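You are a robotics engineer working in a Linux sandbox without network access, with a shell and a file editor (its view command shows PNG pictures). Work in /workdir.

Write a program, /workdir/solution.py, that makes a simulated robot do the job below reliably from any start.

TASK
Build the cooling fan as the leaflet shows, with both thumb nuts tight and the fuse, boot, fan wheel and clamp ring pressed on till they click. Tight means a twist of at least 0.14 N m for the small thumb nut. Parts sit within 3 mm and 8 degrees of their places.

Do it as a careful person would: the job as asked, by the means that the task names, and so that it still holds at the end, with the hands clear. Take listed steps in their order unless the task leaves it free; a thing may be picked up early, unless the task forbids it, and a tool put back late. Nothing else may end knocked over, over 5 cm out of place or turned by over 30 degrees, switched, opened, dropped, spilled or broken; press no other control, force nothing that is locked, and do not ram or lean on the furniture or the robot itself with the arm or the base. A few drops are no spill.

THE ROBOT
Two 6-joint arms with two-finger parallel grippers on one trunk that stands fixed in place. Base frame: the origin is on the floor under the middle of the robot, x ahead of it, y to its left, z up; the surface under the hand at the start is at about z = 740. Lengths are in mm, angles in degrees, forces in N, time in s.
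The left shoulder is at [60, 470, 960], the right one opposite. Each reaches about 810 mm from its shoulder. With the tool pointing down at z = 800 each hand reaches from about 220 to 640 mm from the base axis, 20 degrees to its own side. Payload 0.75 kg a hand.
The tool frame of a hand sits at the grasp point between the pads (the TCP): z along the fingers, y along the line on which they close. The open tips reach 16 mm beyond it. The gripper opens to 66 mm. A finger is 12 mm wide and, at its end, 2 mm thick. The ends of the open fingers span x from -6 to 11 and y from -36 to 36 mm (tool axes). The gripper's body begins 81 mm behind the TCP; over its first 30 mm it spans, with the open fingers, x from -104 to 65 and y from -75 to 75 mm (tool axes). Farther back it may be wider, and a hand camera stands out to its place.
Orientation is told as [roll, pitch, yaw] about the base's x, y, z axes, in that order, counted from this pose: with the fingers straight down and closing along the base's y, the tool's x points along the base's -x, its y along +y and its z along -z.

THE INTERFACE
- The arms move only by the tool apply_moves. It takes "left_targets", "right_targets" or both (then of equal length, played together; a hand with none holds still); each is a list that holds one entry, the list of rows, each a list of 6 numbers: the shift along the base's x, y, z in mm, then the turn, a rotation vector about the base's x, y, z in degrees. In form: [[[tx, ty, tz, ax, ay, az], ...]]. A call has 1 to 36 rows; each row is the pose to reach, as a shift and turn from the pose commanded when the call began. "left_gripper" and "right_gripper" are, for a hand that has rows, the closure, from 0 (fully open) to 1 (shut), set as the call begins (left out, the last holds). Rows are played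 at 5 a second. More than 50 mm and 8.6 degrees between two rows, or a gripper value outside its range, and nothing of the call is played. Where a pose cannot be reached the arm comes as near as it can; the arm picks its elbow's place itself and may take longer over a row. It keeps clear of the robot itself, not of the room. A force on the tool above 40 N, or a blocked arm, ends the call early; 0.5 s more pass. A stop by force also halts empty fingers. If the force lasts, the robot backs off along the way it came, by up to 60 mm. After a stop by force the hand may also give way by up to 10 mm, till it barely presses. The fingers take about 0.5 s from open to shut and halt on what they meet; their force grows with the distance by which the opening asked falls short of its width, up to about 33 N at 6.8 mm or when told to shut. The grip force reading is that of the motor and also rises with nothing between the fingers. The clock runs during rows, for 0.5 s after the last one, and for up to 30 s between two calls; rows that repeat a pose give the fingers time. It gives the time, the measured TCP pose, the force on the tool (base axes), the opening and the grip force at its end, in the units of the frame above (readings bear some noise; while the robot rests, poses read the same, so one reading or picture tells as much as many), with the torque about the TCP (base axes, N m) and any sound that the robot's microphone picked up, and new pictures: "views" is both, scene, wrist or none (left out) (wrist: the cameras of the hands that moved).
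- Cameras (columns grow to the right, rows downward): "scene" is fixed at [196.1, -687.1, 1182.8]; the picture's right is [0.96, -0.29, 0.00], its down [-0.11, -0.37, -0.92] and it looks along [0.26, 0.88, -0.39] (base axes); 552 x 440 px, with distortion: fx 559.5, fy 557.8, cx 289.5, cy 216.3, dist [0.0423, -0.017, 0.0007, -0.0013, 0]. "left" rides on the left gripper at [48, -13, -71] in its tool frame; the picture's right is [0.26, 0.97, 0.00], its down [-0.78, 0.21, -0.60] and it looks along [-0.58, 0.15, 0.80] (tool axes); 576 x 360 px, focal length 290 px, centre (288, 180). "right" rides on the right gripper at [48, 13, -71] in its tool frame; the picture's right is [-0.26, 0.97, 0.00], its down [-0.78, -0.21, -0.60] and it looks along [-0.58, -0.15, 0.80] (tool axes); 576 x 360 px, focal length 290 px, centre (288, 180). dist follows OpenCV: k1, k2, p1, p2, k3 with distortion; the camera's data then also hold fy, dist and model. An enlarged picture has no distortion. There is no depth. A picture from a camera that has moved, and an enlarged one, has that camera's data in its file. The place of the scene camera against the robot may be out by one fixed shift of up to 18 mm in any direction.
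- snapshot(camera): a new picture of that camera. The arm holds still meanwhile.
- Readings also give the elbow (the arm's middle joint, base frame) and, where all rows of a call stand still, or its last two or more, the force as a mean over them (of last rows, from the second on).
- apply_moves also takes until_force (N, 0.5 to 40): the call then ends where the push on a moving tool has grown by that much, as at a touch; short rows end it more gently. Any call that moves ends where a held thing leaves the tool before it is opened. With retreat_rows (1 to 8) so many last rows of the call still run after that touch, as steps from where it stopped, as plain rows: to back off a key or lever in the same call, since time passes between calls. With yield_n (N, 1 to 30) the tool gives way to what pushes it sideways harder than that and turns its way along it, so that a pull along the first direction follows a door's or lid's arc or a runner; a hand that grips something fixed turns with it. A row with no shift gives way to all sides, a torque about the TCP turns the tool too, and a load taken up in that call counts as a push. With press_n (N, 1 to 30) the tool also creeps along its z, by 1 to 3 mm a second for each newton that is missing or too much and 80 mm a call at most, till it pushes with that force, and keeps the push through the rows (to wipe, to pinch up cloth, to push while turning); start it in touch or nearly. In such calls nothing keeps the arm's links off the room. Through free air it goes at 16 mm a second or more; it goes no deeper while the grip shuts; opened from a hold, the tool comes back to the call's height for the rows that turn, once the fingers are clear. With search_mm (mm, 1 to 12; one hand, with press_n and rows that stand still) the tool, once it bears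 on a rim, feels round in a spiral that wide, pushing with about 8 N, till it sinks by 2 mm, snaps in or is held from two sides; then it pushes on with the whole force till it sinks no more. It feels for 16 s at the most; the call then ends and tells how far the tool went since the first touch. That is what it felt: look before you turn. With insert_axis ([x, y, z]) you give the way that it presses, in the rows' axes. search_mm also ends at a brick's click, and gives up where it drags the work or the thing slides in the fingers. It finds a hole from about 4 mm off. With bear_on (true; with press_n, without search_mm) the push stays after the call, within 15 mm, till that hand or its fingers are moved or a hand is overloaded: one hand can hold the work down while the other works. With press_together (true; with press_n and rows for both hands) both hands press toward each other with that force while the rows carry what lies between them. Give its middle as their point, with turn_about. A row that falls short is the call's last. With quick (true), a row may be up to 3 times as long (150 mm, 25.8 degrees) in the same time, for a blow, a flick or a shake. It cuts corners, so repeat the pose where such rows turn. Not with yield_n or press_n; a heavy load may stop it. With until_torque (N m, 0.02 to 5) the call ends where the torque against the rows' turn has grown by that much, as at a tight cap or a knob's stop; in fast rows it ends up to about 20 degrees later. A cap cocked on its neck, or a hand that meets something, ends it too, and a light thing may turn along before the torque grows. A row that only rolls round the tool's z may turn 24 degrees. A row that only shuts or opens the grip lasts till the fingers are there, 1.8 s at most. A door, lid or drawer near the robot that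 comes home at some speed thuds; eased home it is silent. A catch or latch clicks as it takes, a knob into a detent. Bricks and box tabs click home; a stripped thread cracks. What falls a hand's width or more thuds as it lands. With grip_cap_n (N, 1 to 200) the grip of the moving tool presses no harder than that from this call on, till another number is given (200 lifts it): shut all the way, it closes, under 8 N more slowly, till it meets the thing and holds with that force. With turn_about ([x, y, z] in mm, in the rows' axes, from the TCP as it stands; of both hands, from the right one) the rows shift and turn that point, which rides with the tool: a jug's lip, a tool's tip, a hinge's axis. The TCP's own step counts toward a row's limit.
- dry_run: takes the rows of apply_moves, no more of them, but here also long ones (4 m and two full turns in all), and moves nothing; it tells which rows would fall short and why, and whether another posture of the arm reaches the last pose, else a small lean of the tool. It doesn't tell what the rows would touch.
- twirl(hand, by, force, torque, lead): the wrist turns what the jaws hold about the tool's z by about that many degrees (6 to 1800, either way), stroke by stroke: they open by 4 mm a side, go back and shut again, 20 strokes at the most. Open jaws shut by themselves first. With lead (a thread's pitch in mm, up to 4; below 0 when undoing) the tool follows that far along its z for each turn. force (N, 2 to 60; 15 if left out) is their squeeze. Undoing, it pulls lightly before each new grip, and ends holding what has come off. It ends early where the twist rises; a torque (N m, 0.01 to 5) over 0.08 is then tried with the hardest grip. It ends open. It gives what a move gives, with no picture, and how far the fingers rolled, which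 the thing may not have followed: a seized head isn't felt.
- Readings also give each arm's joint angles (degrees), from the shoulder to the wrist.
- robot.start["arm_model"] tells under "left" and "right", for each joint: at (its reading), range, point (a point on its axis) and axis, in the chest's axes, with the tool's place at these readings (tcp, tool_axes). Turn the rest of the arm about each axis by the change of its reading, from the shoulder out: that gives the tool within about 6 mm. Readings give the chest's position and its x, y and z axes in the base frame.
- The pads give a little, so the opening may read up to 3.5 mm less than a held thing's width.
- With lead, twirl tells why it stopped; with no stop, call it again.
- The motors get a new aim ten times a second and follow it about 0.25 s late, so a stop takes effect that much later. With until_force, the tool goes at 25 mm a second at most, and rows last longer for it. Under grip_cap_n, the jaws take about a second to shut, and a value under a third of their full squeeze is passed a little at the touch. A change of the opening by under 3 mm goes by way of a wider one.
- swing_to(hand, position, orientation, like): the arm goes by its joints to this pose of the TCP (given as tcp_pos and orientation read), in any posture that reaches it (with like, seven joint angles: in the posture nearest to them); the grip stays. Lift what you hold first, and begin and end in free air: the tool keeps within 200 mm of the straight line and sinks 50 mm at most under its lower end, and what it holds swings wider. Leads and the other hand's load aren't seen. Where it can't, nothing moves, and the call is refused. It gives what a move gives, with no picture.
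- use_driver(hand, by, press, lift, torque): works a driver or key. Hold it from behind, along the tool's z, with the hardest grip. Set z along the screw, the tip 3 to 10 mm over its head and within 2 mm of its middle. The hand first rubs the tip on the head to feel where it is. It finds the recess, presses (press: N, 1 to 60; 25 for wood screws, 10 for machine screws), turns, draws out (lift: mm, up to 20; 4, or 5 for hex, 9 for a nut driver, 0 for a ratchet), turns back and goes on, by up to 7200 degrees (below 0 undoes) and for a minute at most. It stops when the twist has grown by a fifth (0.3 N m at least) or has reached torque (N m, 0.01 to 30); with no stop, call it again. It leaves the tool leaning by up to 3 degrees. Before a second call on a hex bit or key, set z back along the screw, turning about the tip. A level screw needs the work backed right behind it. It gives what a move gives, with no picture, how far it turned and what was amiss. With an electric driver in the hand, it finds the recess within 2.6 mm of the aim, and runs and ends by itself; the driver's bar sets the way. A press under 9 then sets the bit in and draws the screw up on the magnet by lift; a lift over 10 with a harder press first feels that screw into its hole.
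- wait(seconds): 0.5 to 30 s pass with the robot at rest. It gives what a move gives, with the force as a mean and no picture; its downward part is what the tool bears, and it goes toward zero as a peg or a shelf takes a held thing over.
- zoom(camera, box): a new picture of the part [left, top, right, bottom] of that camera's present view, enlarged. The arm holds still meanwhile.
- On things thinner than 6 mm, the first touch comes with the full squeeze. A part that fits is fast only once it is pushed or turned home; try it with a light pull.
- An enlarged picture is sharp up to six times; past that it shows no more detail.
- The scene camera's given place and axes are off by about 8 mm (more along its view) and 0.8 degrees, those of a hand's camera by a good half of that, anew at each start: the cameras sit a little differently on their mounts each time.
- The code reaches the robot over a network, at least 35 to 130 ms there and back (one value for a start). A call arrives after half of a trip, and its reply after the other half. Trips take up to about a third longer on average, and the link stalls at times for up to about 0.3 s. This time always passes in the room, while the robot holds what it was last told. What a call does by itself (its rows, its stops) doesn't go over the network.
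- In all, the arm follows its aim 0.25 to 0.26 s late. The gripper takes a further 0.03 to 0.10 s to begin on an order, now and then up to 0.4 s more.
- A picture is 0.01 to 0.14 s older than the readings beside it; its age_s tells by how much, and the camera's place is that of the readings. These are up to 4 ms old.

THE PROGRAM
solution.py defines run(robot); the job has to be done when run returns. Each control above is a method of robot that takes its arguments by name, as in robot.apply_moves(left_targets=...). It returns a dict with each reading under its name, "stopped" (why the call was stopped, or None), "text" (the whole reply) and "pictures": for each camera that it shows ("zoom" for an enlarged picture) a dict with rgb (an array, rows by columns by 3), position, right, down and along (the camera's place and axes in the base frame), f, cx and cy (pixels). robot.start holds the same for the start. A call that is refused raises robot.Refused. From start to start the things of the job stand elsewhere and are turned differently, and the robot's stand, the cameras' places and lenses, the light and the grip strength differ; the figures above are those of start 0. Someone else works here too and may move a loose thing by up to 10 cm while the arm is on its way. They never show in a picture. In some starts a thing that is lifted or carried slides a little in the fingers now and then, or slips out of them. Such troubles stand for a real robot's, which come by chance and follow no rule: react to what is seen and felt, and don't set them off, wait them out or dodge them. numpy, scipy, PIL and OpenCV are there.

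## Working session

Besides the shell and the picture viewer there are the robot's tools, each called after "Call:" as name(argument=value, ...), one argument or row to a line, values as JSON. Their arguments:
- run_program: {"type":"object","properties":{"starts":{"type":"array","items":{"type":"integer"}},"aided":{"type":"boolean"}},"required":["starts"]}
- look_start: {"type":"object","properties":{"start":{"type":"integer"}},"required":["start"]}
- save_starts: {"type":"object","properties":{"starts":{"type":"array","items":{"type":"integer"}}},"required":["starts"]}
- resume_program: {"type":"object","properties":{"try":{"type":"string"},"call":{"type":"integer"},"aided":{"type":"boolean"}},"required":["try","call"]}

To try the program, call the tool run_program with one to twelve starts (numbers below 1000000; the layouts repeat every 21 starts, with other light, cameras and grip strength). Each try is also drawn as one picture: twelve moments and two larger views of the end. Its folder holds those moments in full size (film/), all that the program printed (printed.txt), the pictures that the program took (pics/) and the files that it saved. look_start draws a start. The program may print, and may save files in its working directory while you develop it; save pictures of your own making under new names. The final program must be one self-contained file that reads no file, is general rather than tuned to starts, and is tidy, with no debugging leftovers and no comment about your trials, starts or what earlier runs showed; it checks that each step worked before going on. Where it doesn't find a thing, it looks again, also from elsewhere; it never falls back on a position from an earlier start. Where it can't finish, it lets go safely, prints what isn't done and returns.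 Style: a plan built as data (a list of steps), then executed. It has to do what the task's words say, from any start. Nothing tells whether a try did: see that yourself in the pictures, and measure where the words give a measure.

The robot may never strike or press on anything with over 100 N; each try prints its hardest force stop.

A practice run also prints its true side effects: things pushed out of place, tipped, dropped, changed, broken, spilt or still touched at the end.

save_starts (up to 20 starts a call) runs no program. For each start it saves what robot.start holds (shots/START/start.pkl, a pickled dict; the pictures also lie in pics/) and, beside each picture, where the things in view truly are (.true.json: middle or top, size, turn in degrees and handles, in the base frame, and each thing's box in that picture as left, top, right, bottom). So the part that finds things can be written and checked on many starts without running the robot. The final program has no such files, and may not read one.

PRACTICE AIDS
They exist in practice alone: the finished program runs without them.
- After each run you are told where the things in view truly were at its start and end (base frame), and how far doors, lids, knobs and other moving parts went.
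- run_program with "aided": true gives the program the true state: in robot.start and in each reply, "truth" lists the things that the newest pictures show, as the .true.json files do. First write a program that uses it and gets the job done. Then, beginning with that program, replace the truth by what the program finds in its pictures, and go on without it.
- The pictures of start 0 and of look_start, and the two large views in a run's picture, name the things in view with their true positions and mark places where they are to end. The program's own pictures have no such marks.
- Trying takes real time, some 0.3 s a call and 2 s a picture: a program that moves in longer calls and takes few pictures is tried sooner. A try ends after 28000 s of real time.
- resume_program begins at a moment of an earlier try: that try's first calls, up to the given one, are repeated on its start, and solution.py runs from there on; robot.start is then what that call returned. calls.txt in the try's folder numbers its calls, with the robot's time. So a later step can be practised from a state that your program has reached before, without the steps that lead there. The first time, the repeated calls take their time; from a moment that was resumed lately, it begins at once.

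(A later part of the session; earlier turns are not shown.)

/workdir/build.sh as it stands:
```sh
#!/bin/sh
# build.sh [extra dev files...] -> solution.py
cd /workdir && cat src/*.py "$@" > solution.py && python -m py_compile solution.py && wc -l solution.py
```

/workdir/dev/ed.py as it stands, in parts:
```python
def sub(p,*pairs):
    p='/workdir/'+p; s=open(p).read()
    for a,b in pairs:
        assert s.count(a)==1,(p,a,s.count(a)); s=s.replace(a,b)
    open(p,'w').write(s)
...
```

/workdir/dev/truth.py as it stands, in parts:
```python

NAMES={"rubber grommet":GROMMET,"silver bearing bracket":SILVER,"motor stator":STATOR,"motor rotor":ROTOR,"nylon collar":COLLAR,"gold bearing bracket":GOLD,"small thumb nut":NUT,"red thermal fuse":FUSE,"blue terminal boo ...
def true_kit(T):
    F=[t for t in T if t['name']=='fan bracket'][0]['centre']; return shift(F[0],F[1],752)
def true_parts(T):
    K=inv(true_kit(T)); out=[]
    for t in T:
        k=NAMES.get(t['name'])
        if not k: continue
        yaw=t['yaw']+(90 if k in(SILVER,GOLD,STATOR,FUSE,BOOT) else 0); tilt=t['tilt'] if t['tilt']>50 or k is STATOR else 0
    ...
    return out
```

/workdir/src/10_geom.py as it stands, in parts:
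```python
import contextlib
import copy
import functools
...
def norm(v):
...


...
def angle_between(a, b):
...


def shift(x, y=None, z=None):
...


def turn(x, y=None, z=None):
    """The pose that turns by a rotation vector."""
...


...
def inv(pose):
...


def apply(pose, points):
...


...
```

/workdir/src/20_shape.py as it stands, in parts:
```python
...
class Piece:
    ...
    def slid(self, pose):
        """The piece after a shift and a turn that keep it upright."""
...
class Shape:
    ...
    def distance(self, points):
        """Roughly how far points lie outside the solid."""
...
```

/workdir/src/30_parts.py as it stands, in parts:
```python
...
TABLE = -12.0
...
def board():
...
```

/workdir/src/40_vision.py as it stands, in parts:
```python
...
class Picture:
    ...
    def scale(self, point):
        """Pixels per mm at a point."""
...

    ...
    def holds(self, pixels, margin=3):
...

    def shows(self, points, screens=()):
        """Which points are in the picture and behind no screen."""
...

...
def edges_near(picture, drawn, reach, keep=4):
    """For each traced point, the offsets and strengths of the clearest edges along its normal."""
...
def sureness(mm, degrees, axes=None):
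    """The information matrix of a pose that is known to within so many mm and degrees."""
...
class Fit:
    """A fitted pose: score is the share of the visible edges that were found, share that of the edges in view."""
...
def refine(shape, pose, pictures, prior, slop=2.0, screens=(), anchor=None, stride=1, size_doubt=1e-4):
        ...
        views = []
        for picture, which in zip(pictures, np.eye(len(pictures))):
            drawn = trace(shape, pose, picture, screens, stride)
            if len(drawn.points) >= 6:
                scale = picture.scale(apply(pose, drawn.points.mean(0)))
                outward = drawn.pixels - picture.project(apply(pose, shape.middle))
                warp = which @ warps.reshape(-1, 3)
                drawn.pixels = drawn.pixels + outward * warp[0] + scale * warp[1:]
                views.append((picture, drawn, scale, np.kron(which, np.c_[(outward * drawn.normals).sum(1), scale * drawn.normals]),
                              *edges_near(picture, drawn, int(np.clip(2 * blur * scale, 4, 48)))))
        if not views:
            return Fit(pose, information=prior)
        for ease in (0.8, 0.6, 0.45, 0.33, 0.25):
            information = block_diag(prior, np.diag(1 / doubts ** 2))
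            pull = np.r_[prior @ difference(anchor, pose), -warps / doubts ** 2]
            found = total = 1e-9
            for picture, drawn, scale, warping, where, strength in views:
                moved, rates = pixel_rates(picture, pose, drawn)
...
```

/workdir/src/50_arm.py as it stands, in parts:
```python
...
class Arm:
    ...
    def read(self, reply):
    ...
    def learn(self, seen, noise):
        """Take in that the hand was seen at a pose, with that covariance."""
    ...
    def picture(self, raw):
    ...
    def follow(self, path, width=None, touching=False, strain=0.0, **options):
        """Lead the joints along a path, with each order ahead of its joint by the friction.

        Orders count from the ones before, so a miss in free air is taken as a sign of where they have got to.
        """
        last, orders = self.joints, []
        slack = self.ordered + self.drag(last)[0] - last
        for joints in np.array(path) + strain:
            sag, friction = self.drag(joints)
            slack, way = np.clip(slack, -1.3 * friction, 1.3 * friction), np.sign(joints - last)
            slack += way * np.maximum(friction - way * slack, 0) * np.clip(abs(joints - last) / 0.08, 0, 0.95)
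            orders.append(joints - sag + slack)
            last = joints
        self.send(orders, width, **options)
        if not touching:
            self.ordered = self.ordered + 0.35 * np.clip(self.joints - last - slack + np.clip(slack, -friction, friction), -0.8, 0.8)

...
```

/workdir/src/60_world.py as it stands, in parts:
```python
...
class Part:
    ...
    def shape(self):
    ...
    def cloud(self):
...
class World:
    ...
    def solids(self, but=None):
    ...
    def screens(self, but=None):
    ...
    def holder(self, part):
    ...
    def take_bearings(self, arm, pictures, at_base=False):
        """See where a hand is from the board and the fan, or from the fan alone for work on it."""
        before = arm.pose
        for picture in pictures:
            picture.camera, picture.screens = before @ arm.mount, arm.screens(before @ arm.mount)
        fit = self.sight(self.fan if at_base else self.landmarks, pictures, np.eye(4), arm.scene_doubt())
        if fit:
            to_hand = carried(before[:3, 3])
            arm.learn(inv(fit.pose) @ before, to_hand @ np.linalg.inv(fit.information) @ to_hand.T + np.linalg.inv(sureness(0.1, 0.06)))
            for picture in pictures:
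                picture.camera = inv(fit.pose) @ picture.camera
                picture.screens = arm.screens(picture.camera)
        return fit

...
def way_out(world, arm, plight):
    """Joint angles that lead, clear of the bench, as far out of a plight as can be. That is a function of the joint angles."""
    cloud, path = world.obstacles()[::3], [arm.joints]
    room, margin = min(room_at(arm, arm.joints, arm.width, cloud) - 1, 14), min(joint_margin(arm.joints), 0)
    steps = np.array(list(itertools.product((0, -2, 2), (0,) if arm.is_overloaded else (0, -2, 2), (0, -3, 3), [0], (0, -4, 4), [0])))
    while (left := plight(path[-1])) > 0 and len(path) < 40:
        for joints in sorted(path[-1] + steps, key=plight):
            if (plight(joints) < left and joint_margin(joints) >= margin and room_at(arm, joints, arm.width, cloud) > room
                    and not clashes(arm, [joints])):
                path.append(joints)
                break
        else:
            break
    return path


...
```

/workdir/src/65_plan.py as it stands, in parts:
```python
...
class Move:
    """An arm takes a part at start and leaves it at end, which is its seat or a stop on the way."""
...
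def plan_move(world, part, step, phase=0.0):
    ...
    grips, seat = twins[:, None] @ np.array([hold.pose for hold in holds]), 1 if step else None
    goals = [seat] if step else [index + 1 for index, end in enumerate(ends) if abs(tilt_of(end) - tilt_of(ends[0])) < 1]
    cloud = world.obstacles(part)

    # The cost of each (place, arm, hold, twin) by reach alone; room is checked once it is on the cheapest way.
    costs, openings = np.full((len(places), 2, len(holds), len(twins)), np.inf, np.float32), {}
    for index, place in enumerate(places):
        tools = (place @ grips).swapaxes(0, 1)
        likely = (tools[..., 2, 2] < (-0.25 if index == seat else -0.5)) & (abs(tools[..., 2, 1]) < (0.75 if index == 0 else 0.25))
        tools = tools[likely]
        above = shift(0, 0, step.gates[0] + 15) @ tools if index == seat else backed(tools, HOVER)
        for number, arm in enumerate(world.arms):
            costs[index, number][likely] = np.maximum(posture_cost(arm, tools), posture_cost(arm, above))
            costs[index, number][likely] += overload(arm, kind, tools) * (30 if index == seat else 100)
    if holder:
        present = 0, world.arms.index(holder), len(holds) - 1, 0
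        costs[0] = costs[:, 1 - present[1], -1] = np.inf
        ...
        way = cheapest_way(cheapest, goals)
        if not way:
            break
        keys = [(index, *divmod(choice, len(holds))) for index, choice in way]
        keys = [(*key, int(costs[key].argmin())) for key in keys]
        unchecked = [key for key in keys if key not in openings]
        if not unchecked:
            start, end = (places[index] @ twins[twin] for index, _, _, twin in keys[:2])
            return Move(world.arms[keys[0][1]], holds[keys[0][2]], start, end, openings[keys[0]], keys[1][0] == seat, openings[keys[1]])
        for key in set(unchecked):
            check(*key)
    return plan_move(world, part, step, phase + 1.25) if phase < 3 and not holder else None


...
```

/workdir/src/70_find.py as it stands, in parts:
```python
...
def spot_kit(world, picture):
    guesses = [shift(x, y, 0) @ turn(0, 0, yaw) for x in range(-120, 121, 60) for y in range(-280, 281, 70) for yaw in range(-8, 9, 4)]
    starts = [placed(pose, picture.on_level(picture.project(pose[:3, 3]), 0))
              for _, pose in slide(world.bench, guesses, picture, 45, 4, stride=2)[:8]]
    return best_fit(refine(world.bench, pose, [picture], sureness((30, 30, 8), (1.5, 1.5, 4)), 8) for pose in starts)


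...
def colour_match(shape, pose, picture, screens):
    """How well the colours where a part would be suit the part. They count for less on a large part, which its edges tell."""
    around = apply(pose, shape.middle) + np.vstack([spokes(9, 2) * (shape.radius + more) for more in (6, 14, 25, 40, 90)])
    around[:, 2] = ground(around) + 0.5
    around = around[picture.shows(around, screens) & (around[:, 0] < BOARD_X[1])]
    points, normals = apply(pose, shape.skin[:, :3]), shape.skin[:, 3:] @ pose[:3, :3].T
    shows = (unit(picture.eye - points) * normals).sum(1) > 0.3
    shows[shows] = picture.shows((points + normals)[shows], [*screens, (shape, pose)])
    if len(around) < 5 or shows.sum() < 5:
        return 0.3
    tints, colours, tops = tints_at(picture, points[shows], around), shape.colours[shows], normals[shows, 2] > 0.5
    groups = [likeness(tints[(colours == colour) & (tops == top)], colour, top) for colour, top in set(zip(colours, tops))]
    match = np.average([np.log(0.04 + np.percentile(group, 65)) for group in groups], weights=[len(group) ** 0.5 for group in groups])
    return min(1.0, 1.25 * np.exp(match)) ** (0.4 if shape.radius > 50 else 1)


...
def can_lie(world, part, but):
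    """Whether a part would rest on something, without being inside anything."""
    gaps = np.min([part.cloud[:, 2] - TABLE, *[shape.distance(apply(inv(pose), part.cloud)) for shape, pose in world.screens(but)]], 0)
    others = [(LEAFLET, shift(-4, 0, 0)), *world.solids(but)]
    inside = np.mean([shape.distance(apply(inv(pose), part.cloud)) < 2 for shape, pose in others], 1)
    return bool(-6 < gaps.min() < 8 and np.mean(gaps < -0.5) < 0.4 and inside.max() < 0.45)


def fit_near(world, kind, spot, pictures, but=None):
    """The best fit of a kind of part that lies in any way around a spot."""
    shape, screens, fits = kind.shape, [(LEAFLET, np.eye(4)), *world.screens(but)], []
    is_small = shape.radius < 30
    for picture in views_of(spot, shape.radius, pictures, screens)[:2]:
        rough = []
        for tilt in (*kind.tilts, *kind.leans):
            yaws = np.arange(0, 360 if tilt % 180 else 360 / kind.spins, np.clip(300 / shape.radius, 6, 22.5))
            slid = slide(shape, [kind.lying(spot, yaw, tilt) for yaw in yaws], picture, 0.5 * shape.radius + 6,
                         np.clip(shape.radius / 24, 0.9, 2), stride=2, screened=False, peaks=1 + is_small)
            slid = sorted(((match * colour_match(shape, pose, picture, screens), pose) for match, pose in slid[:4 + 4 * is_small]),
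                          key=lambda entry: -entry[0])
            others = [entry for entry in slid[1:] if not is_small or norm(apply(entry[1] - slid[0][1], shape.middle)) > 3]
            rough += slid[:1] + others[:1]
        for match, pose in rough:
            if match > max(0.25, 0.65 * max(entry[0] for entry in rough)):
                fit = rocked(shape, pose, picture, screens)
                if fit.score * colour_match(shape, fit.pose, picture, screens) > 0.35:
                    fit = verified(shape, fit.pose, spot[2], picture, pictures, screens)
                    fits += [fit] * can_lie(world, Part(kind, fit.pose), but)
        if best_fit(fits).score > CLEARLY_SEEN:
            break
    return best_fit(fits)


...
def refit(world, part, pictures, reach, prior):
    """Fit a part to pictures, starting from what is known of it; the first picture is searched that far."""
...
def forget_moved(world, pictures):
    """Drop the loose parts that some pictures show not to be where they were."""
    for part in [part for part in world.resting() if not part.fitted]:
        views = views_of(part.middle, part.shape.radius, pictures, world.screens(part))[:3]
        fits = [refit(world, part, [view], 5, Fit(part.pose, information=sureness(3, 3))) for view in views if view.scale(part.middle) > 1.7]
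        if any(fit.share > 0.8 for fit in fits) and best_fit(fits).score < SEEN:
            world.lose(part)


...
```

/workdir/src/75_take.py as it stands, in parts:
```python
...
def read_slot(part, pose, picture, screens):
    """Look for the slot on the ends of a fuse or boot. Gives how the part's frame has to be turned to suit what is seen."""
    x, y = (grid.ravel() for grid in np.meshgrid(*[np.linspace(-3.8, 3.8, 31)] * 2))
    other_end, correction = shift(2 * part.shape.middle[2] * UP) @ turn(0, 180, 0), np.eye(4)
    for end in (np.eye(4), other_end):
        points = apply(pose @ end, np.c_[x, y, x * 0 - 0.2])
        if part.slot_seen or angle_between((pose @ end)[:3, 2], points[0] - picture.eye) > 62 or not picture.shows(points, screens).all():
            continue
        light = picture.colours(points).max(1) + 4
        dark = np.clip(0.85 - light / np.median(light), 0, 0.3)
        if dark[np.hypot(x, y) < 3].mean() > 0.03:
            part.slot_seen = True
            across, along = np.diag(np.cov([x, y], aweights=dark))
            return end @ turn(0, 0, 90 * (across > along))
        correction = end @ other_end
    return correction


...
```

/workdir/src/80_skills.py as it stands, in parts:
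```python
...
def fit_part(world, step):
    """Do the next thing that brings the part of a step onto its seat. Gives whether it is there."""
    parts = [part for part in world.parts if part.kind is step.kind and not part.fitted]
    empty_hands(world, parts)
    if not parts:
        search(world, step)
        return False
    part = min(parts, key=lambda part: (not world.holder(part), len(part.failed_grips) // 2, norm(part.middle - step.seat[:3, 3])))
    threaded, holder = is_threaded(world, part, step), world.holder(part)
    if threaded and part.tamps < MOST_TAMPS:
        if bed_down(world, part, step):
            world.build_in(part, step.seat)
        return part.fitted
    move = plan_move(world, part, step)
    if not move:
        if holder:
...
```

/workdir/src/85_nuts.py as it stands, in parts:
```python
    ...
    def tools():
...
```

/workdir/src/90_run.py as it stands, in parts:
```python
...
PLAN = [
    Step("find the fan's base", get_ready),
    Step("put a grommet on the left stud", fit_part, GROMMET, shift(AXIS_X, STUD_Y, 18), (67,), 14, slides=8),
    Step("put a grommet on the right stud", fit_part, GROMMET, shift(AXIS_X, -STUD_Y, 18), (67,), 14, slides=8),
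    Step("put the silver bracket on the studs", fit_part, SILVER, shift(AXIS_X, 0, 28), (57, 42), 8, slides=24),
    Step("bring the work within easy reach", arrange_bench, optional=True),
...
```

```bash
cd /workdir; cat > /tmp/e.py <<'EOF'
exec(open('/workdir/dev/ed.py').read())
sub('src/10_geom.py',("import contextlib\nimport copy",'''"""Builds the cooling fan as its leaflet shows, with two arms and their cameras.

The parts, the board and the hands are known as solids. Their poses come from fitting the solids' edges to pictures,
and the same fits tell how each arm's readings err. All work is done in the kit's frame, which lies on top of the board.
PLAN, near the end, lists the steps; each is worked on and checked till it is done, and only then is the next begun.
"""
import contextlib
import copy'''))
sub('src/40_vision.py',('''                views.append((picture, drawn, scale, np.kron(which, np.c_[(outward * drawn.normals).sum(1), scale * drawn.normals]),
                              *edges_near(picture, drawn, int(np.clip(2 * blur * scale, 4, 48)))))''',
'''                warping = np.kron(which, np.c_[(outward * drawn.normals).sum(1), scale * drawn.normals])
                views.append((picture, drawn, scale, warping, *edges_near(picture, drawn, int(np.clip(2 * blur * scale, 4, 48)))))'''))
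sub('src/50_arm.py',('''            self.ordered = self.ordered + 0.35 * np.clip(self.joints - last - slack + np.clip(slack, -friction, friction), -0.8, 0.8)''',
'''            miss = self.joints - last - slack + np.clip(slack, -friction, friction)
            self.ordered = self.ordered + 0.35 * np.clip(miss, -0.8, 0.8)'''))
sub('src/60_world.py',('''            arm.learn(inv(fit.pose) @ before, to_hand @ np.linalg.inv(fit.information) @ to_hand.T + np.linalg.inv(sureness(0.1, 0.06)))''',
'''            noise = to_hand @ np.linalg.inv(fit.information) @ to_hand.T + np.linalg.inv(sureness(0.1, 0.06))
            arm.learn(inv(fit.pose) @ before, noise)'''),
('''    steps = np.array(list(itertools.product((0, -2, 2), (0,) if arm.is_overloaded else (0, -2, 2), (0, -3, 3), [0], (0, -4, 4), [0])))''',
'''    lifts = (0,) if arm.is_overloaded else (0, -2, 2)
    steps = np.array(list(itertools.product((0, -2, 2), lifts, (0, -3, 3), [0], (0, -4, 4), [0])))'''))
sub('src/65_plan.py',('''        likely = (tools[..., 2, 2] < (-0.25 if index == seat else -0.5)) & (abs(tools[..., 2, 1]) < (0.75 if index == 0 else 0.25))''',
'''        likely = tools[..., 2, 2] < (-0.25 if index == seat else -0.5)
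        likely &= abs(tools[..., 2, 1]) < (0.75 if index == 0 else 0.25)'''),
('''            return Move(world.arms[keys[0][1]], holds[keys[0][2]], start, end, openings[keys[0]], keys[1][0] == seat, openings[keys[1]])''',
'''            (_, number, hold, _), is_last = keys[0], keys[1][0] == seat
            return Move(world.arms[number], holds[hold], start, end, openings[keys[0]], is_last, openings[keys[1]])'''))
sub('src/70_find.py',('''    guesses = [shift(x, y, 0) @ turn(0, 0, yaw) for x in range(-120, 121, 60) for y in range(-280, 281, 70) for yaw in range(-8, 9, 4)]''',
'''    guesses = [shift(x, y, 0) @ turn(0, 0, yaw) for x in range(-120, 121, 60) for y in range(-280, 281, 70)
               for yaw in range(-8, 9, 4)]'''),
('''    match = np.average([np.log(0.04 + np.percentile(group, 65)) for group in groups], weights=[len(group) ** 0.5 for group in groups])''',
'''    weights = [len(group) ** 0.5 for group in groups]
    match = np.average([np.log(0.04 + np.percentile(group, 65)) for group in groups], weights=weights)'''),
('''    gaps = np.min([part.cloud[:, 2] - TABLE, *[shape.distance(apply(inv(pose), part.cloud)) for shape, pose in world.screens(but)]], 0)''',
'''    distances = [shape.distance(apply(inv(pose), part.cloud)) for shape, pose in world.screens(but)]
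    gaps = np.min([part.cloud[:, 2] - TABLE, *distances], 0)'''),
('''            slid = sorted(((match * colour_match(shape, pose, picture, screens), pose) for match, pose in slid[:4 + 4 * is_small]),
                          key=lambda entry: -entry[0])''',
'''            slid = [(match * colour_match(shape, pose, picture, screens), pose) for match, pose in slid[:4 + 4 * is_small]]
            slid.sort(key=lambda entry: -entry[0])'''),
('''        fits = [refit(world, part, [view], 5, Fit(part.pose, information=sureness(3, 3))) for view in views if view.scale(part.middle) > 1.7]''',
'''        fits = [refit(world, part, [view], 5, Fit(part.pose, information=sureness(3, 3)))
                for view in views if view.scale(part.middle) > 1.7]'''))
sub('src/75_take.py',('''        if part.slot_seen or angle_between((pose @ end)[:3, 2], points[0] - picture.eye) > 62 or not picture.shows(points, screens).all():
            continue''',
'''        is_averted = angle_between((pose @ end)[:3, 2], points[0] - picture.eye) > 62
        if part.slot_seen or is_averted or not picture.shows(points, screens).all():
            continue'''))
sub('src/80_skills.py',('''    part = min(parts, key=lambda part: (not world.holder(part), len(part.failed_grips) // 2, norm(part.middle - step.seat[:3, 3])))''',
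'''    place = step.seat[:3, 3]
    part = min(parts, key=lambda part: (not world.holder(part), len(part.failed_grips) // 2, norm(part.middle - place)))'''))
EOF
python /tmp/e.py; sed -n 186,200p src/40_vision.py; cat src/65_plan.py | sed -n 150,240p; awk 'length>130 {print FILENAME": "FNR}' src/*.py; ./build.sh; python dev/lint.py
```

```text
            pull = np.r_[prior @ difference(anchor, pose), -warps / doubts ** 2]
            found = total = 1e-9
            for picture, drawn, scale, warping, where, strength in views:
                moved, rates = pixel_rates(picture, pose, drawn)
                rates, noise = np.c_[rates, warping], np.hypot(0.6, 0.1 * scale)
                misses = where - (moved + warping @ warps)[:, None]
                odds = strength ** 2 * np.exp(-0.5 * misses ** 2 / (noise ** 2 + (blur * ease * scale) ** 2))
                worth = np.minimum(drawn.spans / 6, 1) * np.where(drawn.contour, 1, 0.5)
                weights = worth * odds.sum(1) / (odds.sum(1) + 0.15) / noise ** 2
                information += (rates.T * weights) @ rates
                pull += (rates.T * weights) @ ((odds * misses).sum(1) / (odds.sum(1) + 1e-9))
                found += worth @ (strength * np.exp(-0.5 * (misses / np.hypot(1.0, 0.25 * scale)) ** 2)).max(1)
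                total += worth.sum()
            step = np.linalg.solve(information, pull)
            pose, warps = nudged(pose, step[:6]), warps + step[6:]
    kind = part.kind
    return [kind.lying(spot, yaw, tilt) for spot in free_spots(world, part) for tilt in steady_tilts(kind)
            for yaw in range(0, 360 // (kind.spins if tilt % 180 == 0 else 1), 30)]


def plan_move(world, part, step, phase=0.0):
    """The first move of the cheapest way to bring a part to its seat; without a step, to bring it out of the way.

    If there is none, leans of the hand between the usual ones are tried, by a phase in degrees.
    """
    kind, holder = part.kind, world.holder(part)
    twins = kind.twins[:kind.spins] if part.has_a_top else kind.twins
    holds = holds_of(kind, phase) + ([Hold(inv(holder.held), holder.pinch)] if holder else [])
    level = turn(0, 0, heading(part.pose[:3, 2])) @ turn(0, tilt_of(part.pose), 0)
    ends = [stop for stop in stops(world, part) if step or norm(stop[:2, 3] - part.pose[:2, 3]) > 90]
    places = np.array([kind.twin(part.pose, level), *([world.base @ step.seat] if step else []), *ends])
    grips, seat = twins[:, None] @ np.array([hold.pose for hold in holds]), 1 if step else None
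    goals = [seat] if step else [index + 1 for index, end in enumerate(ends) if abs(tilt_of(end) - tilt_of(ends[0])) < 1]
    cloud = world.obstacles(part)

    # The cost of each (place, arm, hold, twin) by reach alone; room is checked once it is on the cheapest way.
    costs, openings = np.full((len(places), 2, len(holds), len(twins)), np.inf, np.float32), {}
    for index, place in enumerate(places):
        tools = (place @ grips).swapaxes(0, 1)
        likely = tools[..., 2, 2] < (-0.25 if index == seat else -0.5)
        likely &= abs(tools[..., 2, 1]) < (0.75 if index == 0 else 0.25)
        tools = tools[likely]
        above = shift(0, 0, step.gates[0] + 15) @ tools if index == seat else backed(tools, HOVER)
        for number, arm in enumerate(world.arms):
            costs[index, number][likely] = np.maximum(posture_cost(arm, tools), posture_cost(arm, above))
            costs[index, number][likely] += overload(arm, kind, tools) * (30 if index == seat else 100)
    if holder:
        present = 0, world.arms.index(holder), len(holds) - 1, 0
        costs[0] = costs[:, 1 - present[1], -1] = np.inf
        costs[present] = openings[present] = 0
        costs[1, :, -1] += np.inf if part.needs_new_hold else 0
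    cheapest = costs.min(3).reshape(len(places), -1)

    def check(index, number, hold, twin):
        arm, pose, opening = world.arms[number], places[index] @ twins[twin], 0
        cost = hold_cost(kind, holds[hold], arm.side) if hold < len(holds_of(kind, phase)) else 0
        if np.isinf(cost):
            costs[:, number, hold] = np.inf
        elif index == seat:
            extra, opening = seat_cost(arm, holds[hold], pose, step, cloud)
            cost += extra
        else:
            extra, opening = table_cost(arm, kind, holds[hold], pose, cloud)
            tool = pose @ holds[hold].pose
            cost = cost / 2 + extra + imbalance(kind, holds[hold], pose) / 3
            cost += sum(4 for failed in part.failed_grips if index == 0 and norm(difference(tool, failed)) < 20)
        costs[index, number, hold, twin] += cost
        cheapest[:, number * len(holds) + hold] = costs[:, number, hold].min(1)
        openings[index, number, hold, twin] = opening

    for _ in range(3000):
        way = cheapest_way(cheapest, goals)
        if not way:
            break
        keys = [(index, *divmod(choice, len(holds))) for index, choice in way]
        keys = [(*key, int(costs[key].argmin())) for key in keys]
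        unchecked = [key for key in keys if key not in openings]
        if not unchecked:
            start, end = (places[index] @ twins[twin] for index, _, _, twin in keys[:2])
            (_, number, hold, _), is_last = keys[0], keys[1][0] == seat
            return Move(world.arms[number], holds[hold], start, end, openings[keys[0]], is_last, openings[keys[1]])
        for key in set(unchecked):
            check(*key)
    return plan_move(world, part, step, phase + 1.25) if phase < 3 and not holder else None


def cheapest_way(costs, goals):
    """The (place, choice) pairs of up to four moves from place 0 to one of some goals, by costs[place, choice]."""
    reached = np.where(np.arange(len(costs)) == 0, 0, np.inf)
    trail, best, way = [], np.inf, []
    for _ in range(4):
        carrying = reached[:, None] + costs
        leaving = carrying.min(0) + costs
        trail.append((carrying.argmin(0), leaving.argmin(1)))
        reached = leaving.min(1) + STOP_COST
        place = min(goals, key=reached.__getitem__)
        if reached[place] < best:
            best, way = reached[place], []
            for sources, choices in trail[::-1]:
                choice = int(choices[place])
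                way = [(int(sources[choice]), choice), (place, choice), *way]
                place = way[0][0]
        reached[[0, *goals]] = np.inf
        if best <= reached.min() + STOP_COST:
            break
    return way
2821 solution.py
undefined {}
unused [] long lines 0
```

```bash
cd /workdir; rm -rf /tmp/src_bak8; cp -r src /tmp/src_bak8; ./build.sh dev/truth.py dev/harness.py; python -c "
for l in (6,2,18,11,14,16,8,13,3,15): print(l, 63+l)"; free -m; df -h /workdir | tail -1; nproc
```

```text
3028 solution.py
6 69
2 65
18 81
11 74
14 77
16 79
8 71
13 76
3 66
15 78
               total        used        free      shared  buff/cache   available
Mem:            3984         442        3110          13         706        3542
Swap:              0           0           0
/dev/vda        252G  8.3G   73G  11% /
2
```

Call:
run_program(
  starts=[69,65,81,74,77,79,66,78],
  aided=true,
)

```text
start 69: the program ran to its end; ended at 1514 s after 1190 calls; force stops 0; side effects: none; picture: runs/044_start69/film.png
truly, at the start (base frame, mm): rubber grommet middle [384.0, 135.0, 757.0], turned 1.0 degrees; rubber grommet middle [631.0, 280.0, 757.0], turned -101.0 degrees; silver bearing bracket middle [357.0, 231.0, 756.0], turned -170.0 degrees; motor stator middle [395.0, 370.0, 761.0], turned -101.0 degrees; motor rotor middle [349.0, 62.0, 781.0], turned -58.0 degrees; nylon collar middle [464.0, 210.0, 756.0], turned 95.0 degrees; gold bearing bracket middle [313.0, 190.0, 750.0], turned -175.0 degrees; small thumb nut middle [306.0, 119.0, 749.0], turned -46.0 degrees; small thumb nut middle [426.0, -214.0, 761.0], turned -133.0 degrees; red thermal fuse middle [349.0, -58.0, 748.0], turned 156.0 degrees; blue terminal boot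 middle [406.0, 80.0, 760.0], turned 169.0 degrees; fan wheel middle [557.0, -251.0, 761.0], turned 105.0 degrees; clamp ring middle [580.0, -62.0, 756.0], turned 178.0 degrees; fan bracket middle [512.0, 60.0, 794.0], turned -90.0 degrees; fan job board middle [505.0, 60.0, 752.0], turned -90.0 degrees; fan leaflet middle [760.0, 147.0, 873.0], turned -91.0 degrees
truly, at the end (base frame, mm): rubber grommet middle [499.0, 90.0, 775.0], turned -2.0 degrees; rubber grommet middle [498.0, 26.0, 775.0], turned -123.0 degrees; silver bearing bracket middle [498.0, 58.0, 786.0], turned -91.0 degrees; motor stator middle [515.0, 58.0, 803.0], turned -91.0 degrees; motor rotor middle [498.0, 58.0, 823.0], turned -33.0 degrees; nylon collar middle [498.0, 59.0, 813.0], turned 47.0 degrees; gold bearing bracket middle [498.0, 58.0, 818.0], turned 89.0 degrees; small thumb nut middle [499.0, 90.0, 835.0], turned -63.0 degrees; small thumb nut middle [498.0, 26.0, 835.0], turned 106.0 degrees; red thermal fuse middle [536.0, 68.0, 824.0], turned 89.0 degrees; blue terminal boot middle [536.0, 46.0, 824.0], turned 87.0 degrees; fan wheel middle [498.0, 58.0, 863.0], turned -149.0 degrees; clamp ring middle [498.0, 58.0, 879.0], turned -164.0 degrees; fan bracket middle [510.0, 58.0, 794.0], turned -91.0 degrees; fan job board middle [505.0, 60.0, 752.0], turned -90.0 degrees
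truly, parts that move: second window handle turns from 0 (shut) to 90 (open) degrees: 0 at the start, 0 to 0 on the way, 0 at the end
built

start 65: the program ran to its end; ended at 2112 s after 1727 calls; force stops 0; side effects: none; picture: runs/044_start65/film.png
truly, at the start (base frame, mm): rubber grommet middle [600.0, 209.0, 757.0], turned 4.0 degrees; rubber grommet middle [517.0, 204.0, 757.0], turned 82.0 degrees; silver bearing bracket middle [491.0, 2.0, 758.0], turned 12.0 degrees; motor stator middle [434.0, 81.0, 762.0], turned 85.0 degrees; motor rotor middle [654.0, 262.0, 781.0], turned -177.0 degrees; nylon collar middle [577.0, -184.0, 756.0], turned 27.0 degrees; gold bearing bracket middle [501.0, -71.0, 762.0], turned -105.0 degrees; small thumb nut middle [501.0, -365.0, 749.0], turned -30.0 degrees; small thumb nut middle [414.0, -55.0, 749.0], turned 85.0 degrees; red thermal fuse middle [612.0, -151.0, 760.0], turned 4.0 degrees; blue terminal boot middle [618.0, -345.0, 748.0], turned 157.0 degrees; fan wheel middle [502.0, -285.0, 772.0], turned -1.0 degrees; clamp ring middle [453.0, -172.0, 749.0], turned 86.0 degrees; fan bracket middle [612.0, -40.0, 794.0], turned -90.0 degrees; fan job board middle [605.0, -40.0, 752.0], turned -90.0 degrees
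truly, at the end (base frame, mm): rubber grommet middle [553.0, -3.0, 775.0], turned 33.0 degrees; rubber grommet middle [560.0, -67.0, 775.0], turned 10.0 degrees; silver bearing bracket middle [556.0, -35.0, 786.0], turned 96.0 degrees; motor stator middle [573.0, -34.0, 803.0], turned -84.0 degrees; motor rotor middle [556.0, -35.0, 823.0], turned 120.0 degrees; nylon collar middle [556.0, -36.0, 813.0], turned 6.0 degrees; gold bearing bracket middle [557.0, -35.0, 818.0], turned -84.0 degrees; small thumb nut middle [560.0, -67.0, 835.0], turned -93.0 degrees; small thumb nut middle [553.0, -3.0, 835.0], turned 64.0 degrees; red thermal fuse middle [592.0, -21.0, 825.0], turned -89.0 degrees; blue terminal boot middle [595.0, -42.0, 824.0], turned 92.0 degrees; fan wheel middle [556.0, -35.0, 863.0], turned -3.0 degrees; clamp ring middle [556.0, -35.0, 879.0], turned -79.0 degrees; fan bracket middle [568.0, -34.0, 794.0], turned -84.0 degrees; fan job board middle [605.0, -40.0, 752.0], turned -90.0 degrees
built

start 81: the program ran to its end; ended at 2111 s after 1764 calls; force stops 0; side effects: none; picture: runs/044_start81/film.png
truly, at the start (base frame, mm): rubber grommet middle [491.0, 205.0, 757.0], turned 35.0 degrees; rubber grommet middle [637.0, 250.0, 757.0], turned 157.0 degrees; silver bearing bracket middle [594.0, 378.0, 758.0], turned 35.0 degrees; motor stator middle [415.0, 219.0, 758.0], turned -83.0 degrees; motor rotor middle [398.0, 319.0, 755.0], turned -87.0 degrees; nylon collar middle [419.0, -42.0, 744.0], turned -16.0 degrees; gold bearing bracket middle [514.0, 23.0, 762.0], turned 91.0 degrees; small thumb nut middle [419.0, 138.0, 749.0], turned -153.0 degrees; small thumb nut middle [620.0, -139.0, 761.0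], turned 2.0 degrees; red thermal fuse middle [457.0, 149.0, 748.0], turned 32.0 degrees; blue terminal boot middle [521.0, 82.0, 760.0], turned -142.0 degrees; fan wheel middle [727.0, -145.0, 772.0], turned 21.0 degrees; clamp ring middle [357.0, -35.0, 744.0], turned -49.0 degrees; fan bracket middle [612.0, 110.0, 794.0], turned -90.0 degrees; fan job board middle [605.0, 110.0, 752.0], turned -90.0 degrees
truly, at the end (base frame, mm): rubber grommet middle [583.0, 98.0, 775.0], turned -37.0 degrees; rubber grommet middle [568.0, 160.0, 775.0], turned 138.0 degrees; silver bearing bracket middle [575.0, 129.0, 786.0], turned -76.0 degrees; motor stator middle [593.0, 133.0, 803.0], turned -77.0 degrees; motor rotor middle [576.0, 129.0, 823.0], turned 54.0 degrees; nylon collar middle [575.0, 129.0, 813.0], turned 18.0 degrees; gold bearing bracket middle [576.0, 129.0, 818.0], turned 104.0 degrees; small thumb nut middle [568.0, 160.0, 835.0], turned -178.0 degrees; small thumb nut middle [583.0, 98.0, 835.0], turned -16.0 degrees; red thermal fuse middle [610.0, 148.0, 824.0], turned -82.0 degrees; blue terminal boot middle [615.0, 127.0, 824.0], turned 101.0 degrees; fan wheel middle [576.0, 128.0, 863.0], turned 4.0 degrees; clamp ring middle [576.0, 129.0, 879.0], turned 4.0 degrees; fan bracket middle [587.0, 132.0, 794.0], turned -76.0 degrees; fan job board middle [605.0, 110.0, 752.0], turned -90.0 degrees
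truly, parts that move: second window handle turns from 0 (shut) to 90 (open) degrees: 0 at the start, 0 to 0 on the way, 0 at the end
built

start 74: the program ran to its end; ended at 1971 s after 1614 calls; force stops 0; side effects: none; picture: runs/044_start74/film.png
truly, at the start (base frame, mm): rubber grommet middle [329.0, -99.0, 745.0], turned -116.0 degrees; rubber grommet middle [533.0, 208.0, 757.0], turned 72.0 degrees; silver bearing bracket middle [498.0, 317.0, 753.0], turned -85.0 degrees; motor stator middle [339.0, 230.0, 762.0], turned 86.0 degrees; motor rotor middle [479.0, -127.0, 793.0], turned -74.0 degrees; nylon collar middle [328.0, -8.0, 744.0], turned -99.0 degrees; gold bearing bracket middle [440.0, -274.0, 758.0], turned -55.0 degrees; small thumb nut middle [384.0, -321.0, 749.0], turned -162.0 degrees; small thumb nut middle [609.0, -47.0, 761.0], turned -72.0 degrees; red thermal fuse middle [398.0, -29.0, 760.0], turned -113.0 degrees; blue terminal boot middle [412.0, 55.0, 760.0], turned -76.0 degrees; fan wheel middle [570.0, -266.0, 772.0], turned 111.0 degrees; clamp ring middle [336.0, -46.0, 744.0], turned -133.0 degrees; fan bracket middle [512.0, 10.0, 794.0], turned -90.0 degrees; fan job board middle [505.0, 10.0, 752.0], turned -90.0 degrees
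truly, at the end (base frame, mm): rubber grommet middle [500.0, -22.0, 775.0], turned -141.0 degrees; rubber grommet middle [500.0, 41.0, 775.0], turned 88.0 degrees; silver bearing bracket middle [500.0, 9.0, 786.0], turned 90.0 degrees; motor stator middle [517.0, 10.0, 803.0], turned -90.0 degrees; motor rotor middle [500.0, 10.0, 823.0], turned -74.0 degrees; nylon collar middle [500.0, 10.0, 813.0], turned -39.0 degrees; gold bearing bracket middle [500.0, 10.0, 818.0], turned 90.0 degrees; small thumb nut middle [500.0, -22.0, 835.0], turned 78.0 degrees; small thumb nut middle [500.0, 42.0, 835.0], turned -117.0 degrees; red thermal fuse middle [538.0, 21.0, 824.0], turned -93.0 degrees; blue terminal boot middle [538.0, -1.0, 825.0], turned -93.0 degrees; fan wheel middle [500.0, 10.0, 862.0], turned 134.0 degrees; clamp ring middle [500.0, 11.0, 879.0], turned 41.0 degrees; fan bracket middle [512.0, 10.0, 794.0], turned -90.0 degrees; fan job board middle [505.0, 10.0, 752.0], turned -90.0 degrees
built

start 77: the program ran to its end; ended at 1931 s after 1590 calls; force stops 0; side effects: none; picture: runs/044_start77/film.png
truly, at the start (base frame, mm): rubber grommet middle [369.0, 11.0, 745.0], turned 7.0 degrees; rubber grommet middle [374.0, 223.0, 745.0], turned -23.0 degrees; silver bearing bracket middle [459.0, 214.0, 758.0], turned 59.0 degrees; motor stator middle [635.0, 255.0, 772.0], turned -5.0 degrees; motor rotor middle [566.0, 135.0, 793.0], turned 24.0 degrees; nylon collar middle [509.0, 120.0, 756.0], turned 167.0 degrees; gold bearing bracket middle [359.0, -80.0, 750.0], turned -20.0 degrees; small thumb nut middle [397.0, -189.0, 750.0], turned 110.0 degrees; small thumb nut middle [423.0, 5.0, 761.0], turned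 -97.0 degrees; red thermal fuse middle [459.0, -299.0, 748.0], turned 63.0 degrees; blue terminal boot middle [474.0, -293.0, 745.0], turned -4.0 degrees; fan wheel middle [620.0, -213.0, 772.0], turned 119.0 degrees; clamp ring middle [358.0, 167.0, 744.0], turned 158.0 degrees; fan bracket middle [562.0, 10.0, 794.0], turned -90.0 degrees; fan job board middle [555.0, 10.0, 752.0], turned -90.0 degrees
truly, at the end (base frame, mm): rubber grommet middle [521.0, 40.0, 775.0], turned 28.0 degrees; rubber grommet middle [515.0, -24.0, 775.0], turned -137.0 degrees; silver bearing bracket middle [517.0, 9.0, 786.0], turned -96.0 degrees; motor stator middle [534.0, 7.0, 803.0], turned -96.0 degrees; motor rotor middle [517.0, 9.0, 823.0], turned 9.0 degrees; nylon collar middle [517.0, 9.0, 813.0], turned 140.0 degrees; gold bearing bracket middle [517.0, 9.0, 818.0], turned -96.0 degrees; small thumb nut middle [514.0, -23.0, 835.0], turned -24.0 degrees; small thumb nut middle [520.0, 40.0, 835.0], turned -129.0 degrees; red thermal fuse middle [556.0, 16.0, 824.0], turned 83.0 degrees; blue terminal boot middle [553.0, -6.0, 825.0], turned -95.0 degrees; fan wheel middle [517.0, 9.0, 863.0], turned 128.0 degrees; clamp ring middle [517.0, 9.0, 879.0], turned -158.0 degrees; fan bracket middle [529.0, 7.0, 794.0], turned -96.0 degrees; fan job board middle [555.0, 10.0, 752.0], turned -90.0 degrees
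truly, parts that move: second window handle turns from 0 (shut) to 90 (open) degrees: 0 at the start, 0 to 0 on the way, 0 at the end
built

start 79: the program ran to its end; ended at 1706 s after 1347 calls; force stops 0; side effects: none; picture: runs/044_start79/film.png
truly, at the start (base frame, mm): rubber grommet middle [424.0, 30.0, 757.0], turned 111.0 degrees; rubber grommet middle [474.0, 252.0, 757.0], turned -79.0 degrees; silver bearing bracket middle [344.0, 308.0, 746.0], turned 84.0 degrees; motor stator middle [646.0, 398.0, 770.0], turned -90.0 degrees; motor rotor middle [653.0, -23.0, 793.0], turned 131.0 degrees; nylon collar middle [436.0, 175.0, 756.0], turned 59.0 degrees; gold bearing bracket middle [387.0, 48.0, 750.0], turned -93.0 degrees; small thumb nut middle [604.0, -185.0, 749.0], turned 79.0 degrees; small thumb nut middle [500.0, -23.0, 761.0], turned 83.0 degrees; red thermal fuse middle [472.0, 144.0, 760.0], turned -14.0 degrees; blue terminal boot middle [660.0, 140.0, 760.0], turned -84.0 degrees; fan wheel middle [515.0, -197.0, 761.0], turned 179.0 degrees; clamp ring middle [345.0, -111.0, 744.0], turned 65.0 degrees; fan bracket middle [562.0, 110.0, 794.0], turned -90.0 degrees; fan job board middle [555.0, 110.0, 752.0], turned -90.0 degrees
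truly, at the end (base frame, mm): rubber grommet middle [551.0, 76.0, 775.0], turned 129.0 degrees; rubber grommet middle [551.0, 140.0, 775.0], turned -80.0 degrees; silver bearing bracket middle [551.0, 108.0, 786.0], turned -90.0 degrees; motor stator middle [568.0, 109.0, 803.0], turned -90.0 degrees; motor rotor middle [551.0, 108.0, 823.0], turned -10.0 degrees; nylon collar middle [551.0, 108.0, 813.0], turned 116.0 degrees; gold bearing bracket middle [551.0, 108.0, 818.0], turned -90.0 degrees; small thumb nut middle [551.0, 76.0, 835.0], turned 14.0 degrees; small thumb nut middle [551.0, 140.0, 835.0], turned 75.0 degrees; red thermal fuse middle [589.0, 120.0, 824.0], turned 90.0 degrees; blue terminal boot middle [589.0, 98.0, 824.0], turned 90.0 degrees; fan wheel middle [550.0, 109.0, 863.0], turned -82.0 degrees; clamp ring middle [551.0, 109.0, 879.0], turned 64.0 degrees; fan bracket middle [563.0, 108.0, 794.0], turned -90.0 degrees; fan job board middle [556.0, 110.0, 752.0], turned -90.0 degrees
built

start 66: the program ran to its end; ended at 2037 s after 1631 calls; force stops 0; side effects: none; picture: runs/044_start66/film.png
truly, at the start (base frame, mm): rubber grommet middle [539.0, 274.0, 757.0], turned -32.0 degrees; rubber grommet middle [503.0, 449.0, 748.0], turned 1.0 degrees; silver bearing bracket middle [297.0, 394.0, 746.0], turned 106.0 degrees; motor stator middle [383.0, 301.0, 761.0], turned -13.0 degrees; motor rotor middle [625.0, 504.0, 755.0], turned -177.0 degrees; nylon collar middle [667.0, 226.0, 756.0], turned 32.0 degrees; gold bearing bracket middle [403.0, 191.0, 758.0], turned -31.0 degrees; small thumb nut middle [405.0, 131.0, 751.0], turned -102.0 degrees; small thumb nut middle [381.0, 76.0,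 749.0], turned -15.0 degrees; red thermal fuse middle [593.0, -101.0, 760.0], turned -179.0 degrees; blue terminal boot middle [367.0, -106.0, 748.0], turned -95.0 degrees; fan wheel middle [597.0, -9.0, 773.0], turned -48.0 degrees; clamp ring middle [575.0, -171.0, 744.0], turned 74.0 degrees; fan bracket middle [562.0, 160.0, 794.0], turned -90.0 degrees; fan job board middle [555.0, 160.0, 752.0], turned -90.0 degrees
truly, at the end (base frame, mm): rubber grommet middle [552.0, 191.0, 775.0], turned -16.0 degrees; rubber grommet middle [551.0, 127.0, 775.0], turned -21.0 degrees; silver bearing bracket middle [552.0, 159.0, 786.0], turned -90.0 degrees; motor stator middle [570.0, 159.0, 803.0], turned -90.0 degrees; motor rotor middle [553.0, 159.0, 823.0], turned 100.0 degrees; nylon collar middle [552.0, 159.0, 813.0], turned -2.0 degrees; gold bearing bracket middle [553.0, 159.0, 818.0], turned 90.0 degrees; small thumb nut middle [552.0, 191.0, 835.0], turned -153.0 degrees; small thumb nut middle [552.0, 127.0, 835.0], turned -38.0 degrees; red thermal fuse middle [590.0, 170.0, 824.0], turned -92.0 degrees; blue terminal boot middle [590.0, 148.0, 824.0], turned -93.0 degrees; fan wheel middle [553.0, 159.0, 863.0], turned -12.0 degrees; clamp ring middle [553.0, 159.0, 879.0], turned 158.0 degrees; fan bracket middle [564.0, 159.0, 794.0], turned -91.0 degrees; fan job board middle [556.0, 160.0, 752.0], turned -90.0 degrees
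built

start 78: the program ran to its end; ended at 1681 s after 1272 calls; force stops 0; side effects: none; picture: runs/044_start78/film.png
truly, at the start (base frame, mm): rubber grommet middle [366.0, -24.0, 757.0], turned -45.0 degrees; rubber grommet middle [317.0, 223.0, 745.0], turned 33.0 degrees; silver bearing bracket middle [487.0, 341.0, 746.0], turned 67.0 degrees; motor stator middle [390.0, 89.0, 770.0], turned 103.0 degrees; motor rotor middle [331.0, 172.0, 781.0], turned 72.0 degrees; nylon collar middle [519.0, -174.0, 756.0], turned -170.0 degrees; gold bearing bracket middle [365.0, -109.0, 758.0], turned 173.0 degrees; small thumb nut middle [624.0, 48.0, 761.0], turned -136.0 degrees; small thumb nut middle [610.0, -160.0, 761.0], turned -116.0 degrees; red thermal fuse middle [356.0, -204.0, 745.0], turned 1.0 degrees; blue terminal boot middle [479.0, -325.0, 748.0], turned 26.0 degrees; fan wheel middle [581.0, -284.0, 769.0], turned 65.0 degrees; clamp ring middle [406.0, -168.0, 756.0], turned -16.0 degrees; fan bracket middle [512.0, 10.0, 794.0], turned -90.0 degrees; fan job board middle [505.0, 10.0, 752.0], turned -90.0 degrees; fan leaflet middle [769.0, 78.0, 873.0], turned -89.0 degrees
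truly, at the end (base frame, mm): rubber grommet middle [501.0, 42.0, 775.0], turned -34.0 degrees; rubber grommet middle [500.0, -22.0, 775.0], turned 130.0 degrees; silver bearing bracket middle [501.0, 10.0, 786.0], turned 90.0 degrees; motor stator middle [517.0, 11.0, 803.0], turned -90.0 degrees; motor rotor middle [500.0, 10.0, 823.0], turned 111.0 degrees; nylon collar middle [501.0, 10.0, 813.0], turned -116.0 degrees; gold bearing bracket middle [500.0, 10.0, 818.0], turned 90.0 degrees; small thumb nut middle [500.0, 42.0, 835.0], turned 135.0 degrees; small thumb nut middle [500.0, -22.0, 835.0], turned -139.0 degrees; red thermal fuse middle [538.0, 22.0, 824.0], turned -90.0 degrees; blue terminal boot middle [538.0, 0.0, 824.0], turned -90.0 degrees; fan wheel middle [500.0, 10.0, 863.0], turned 136.0 degrees; clamp ring middle [500.0, 10.0, 879.0], turned 10.0 degrees; fan bracket middle [512.0, 10.0, 794.0], turned -90.0 degrees; fan job board middle [505.0, 10.0, 752.0], turned -90.0 degrees
truly, parts that move: second window handle turns from 0 (shut) to 90 (open) degrees: 0 at the start, 0 to 0 on the way, 0 at the end
built
```

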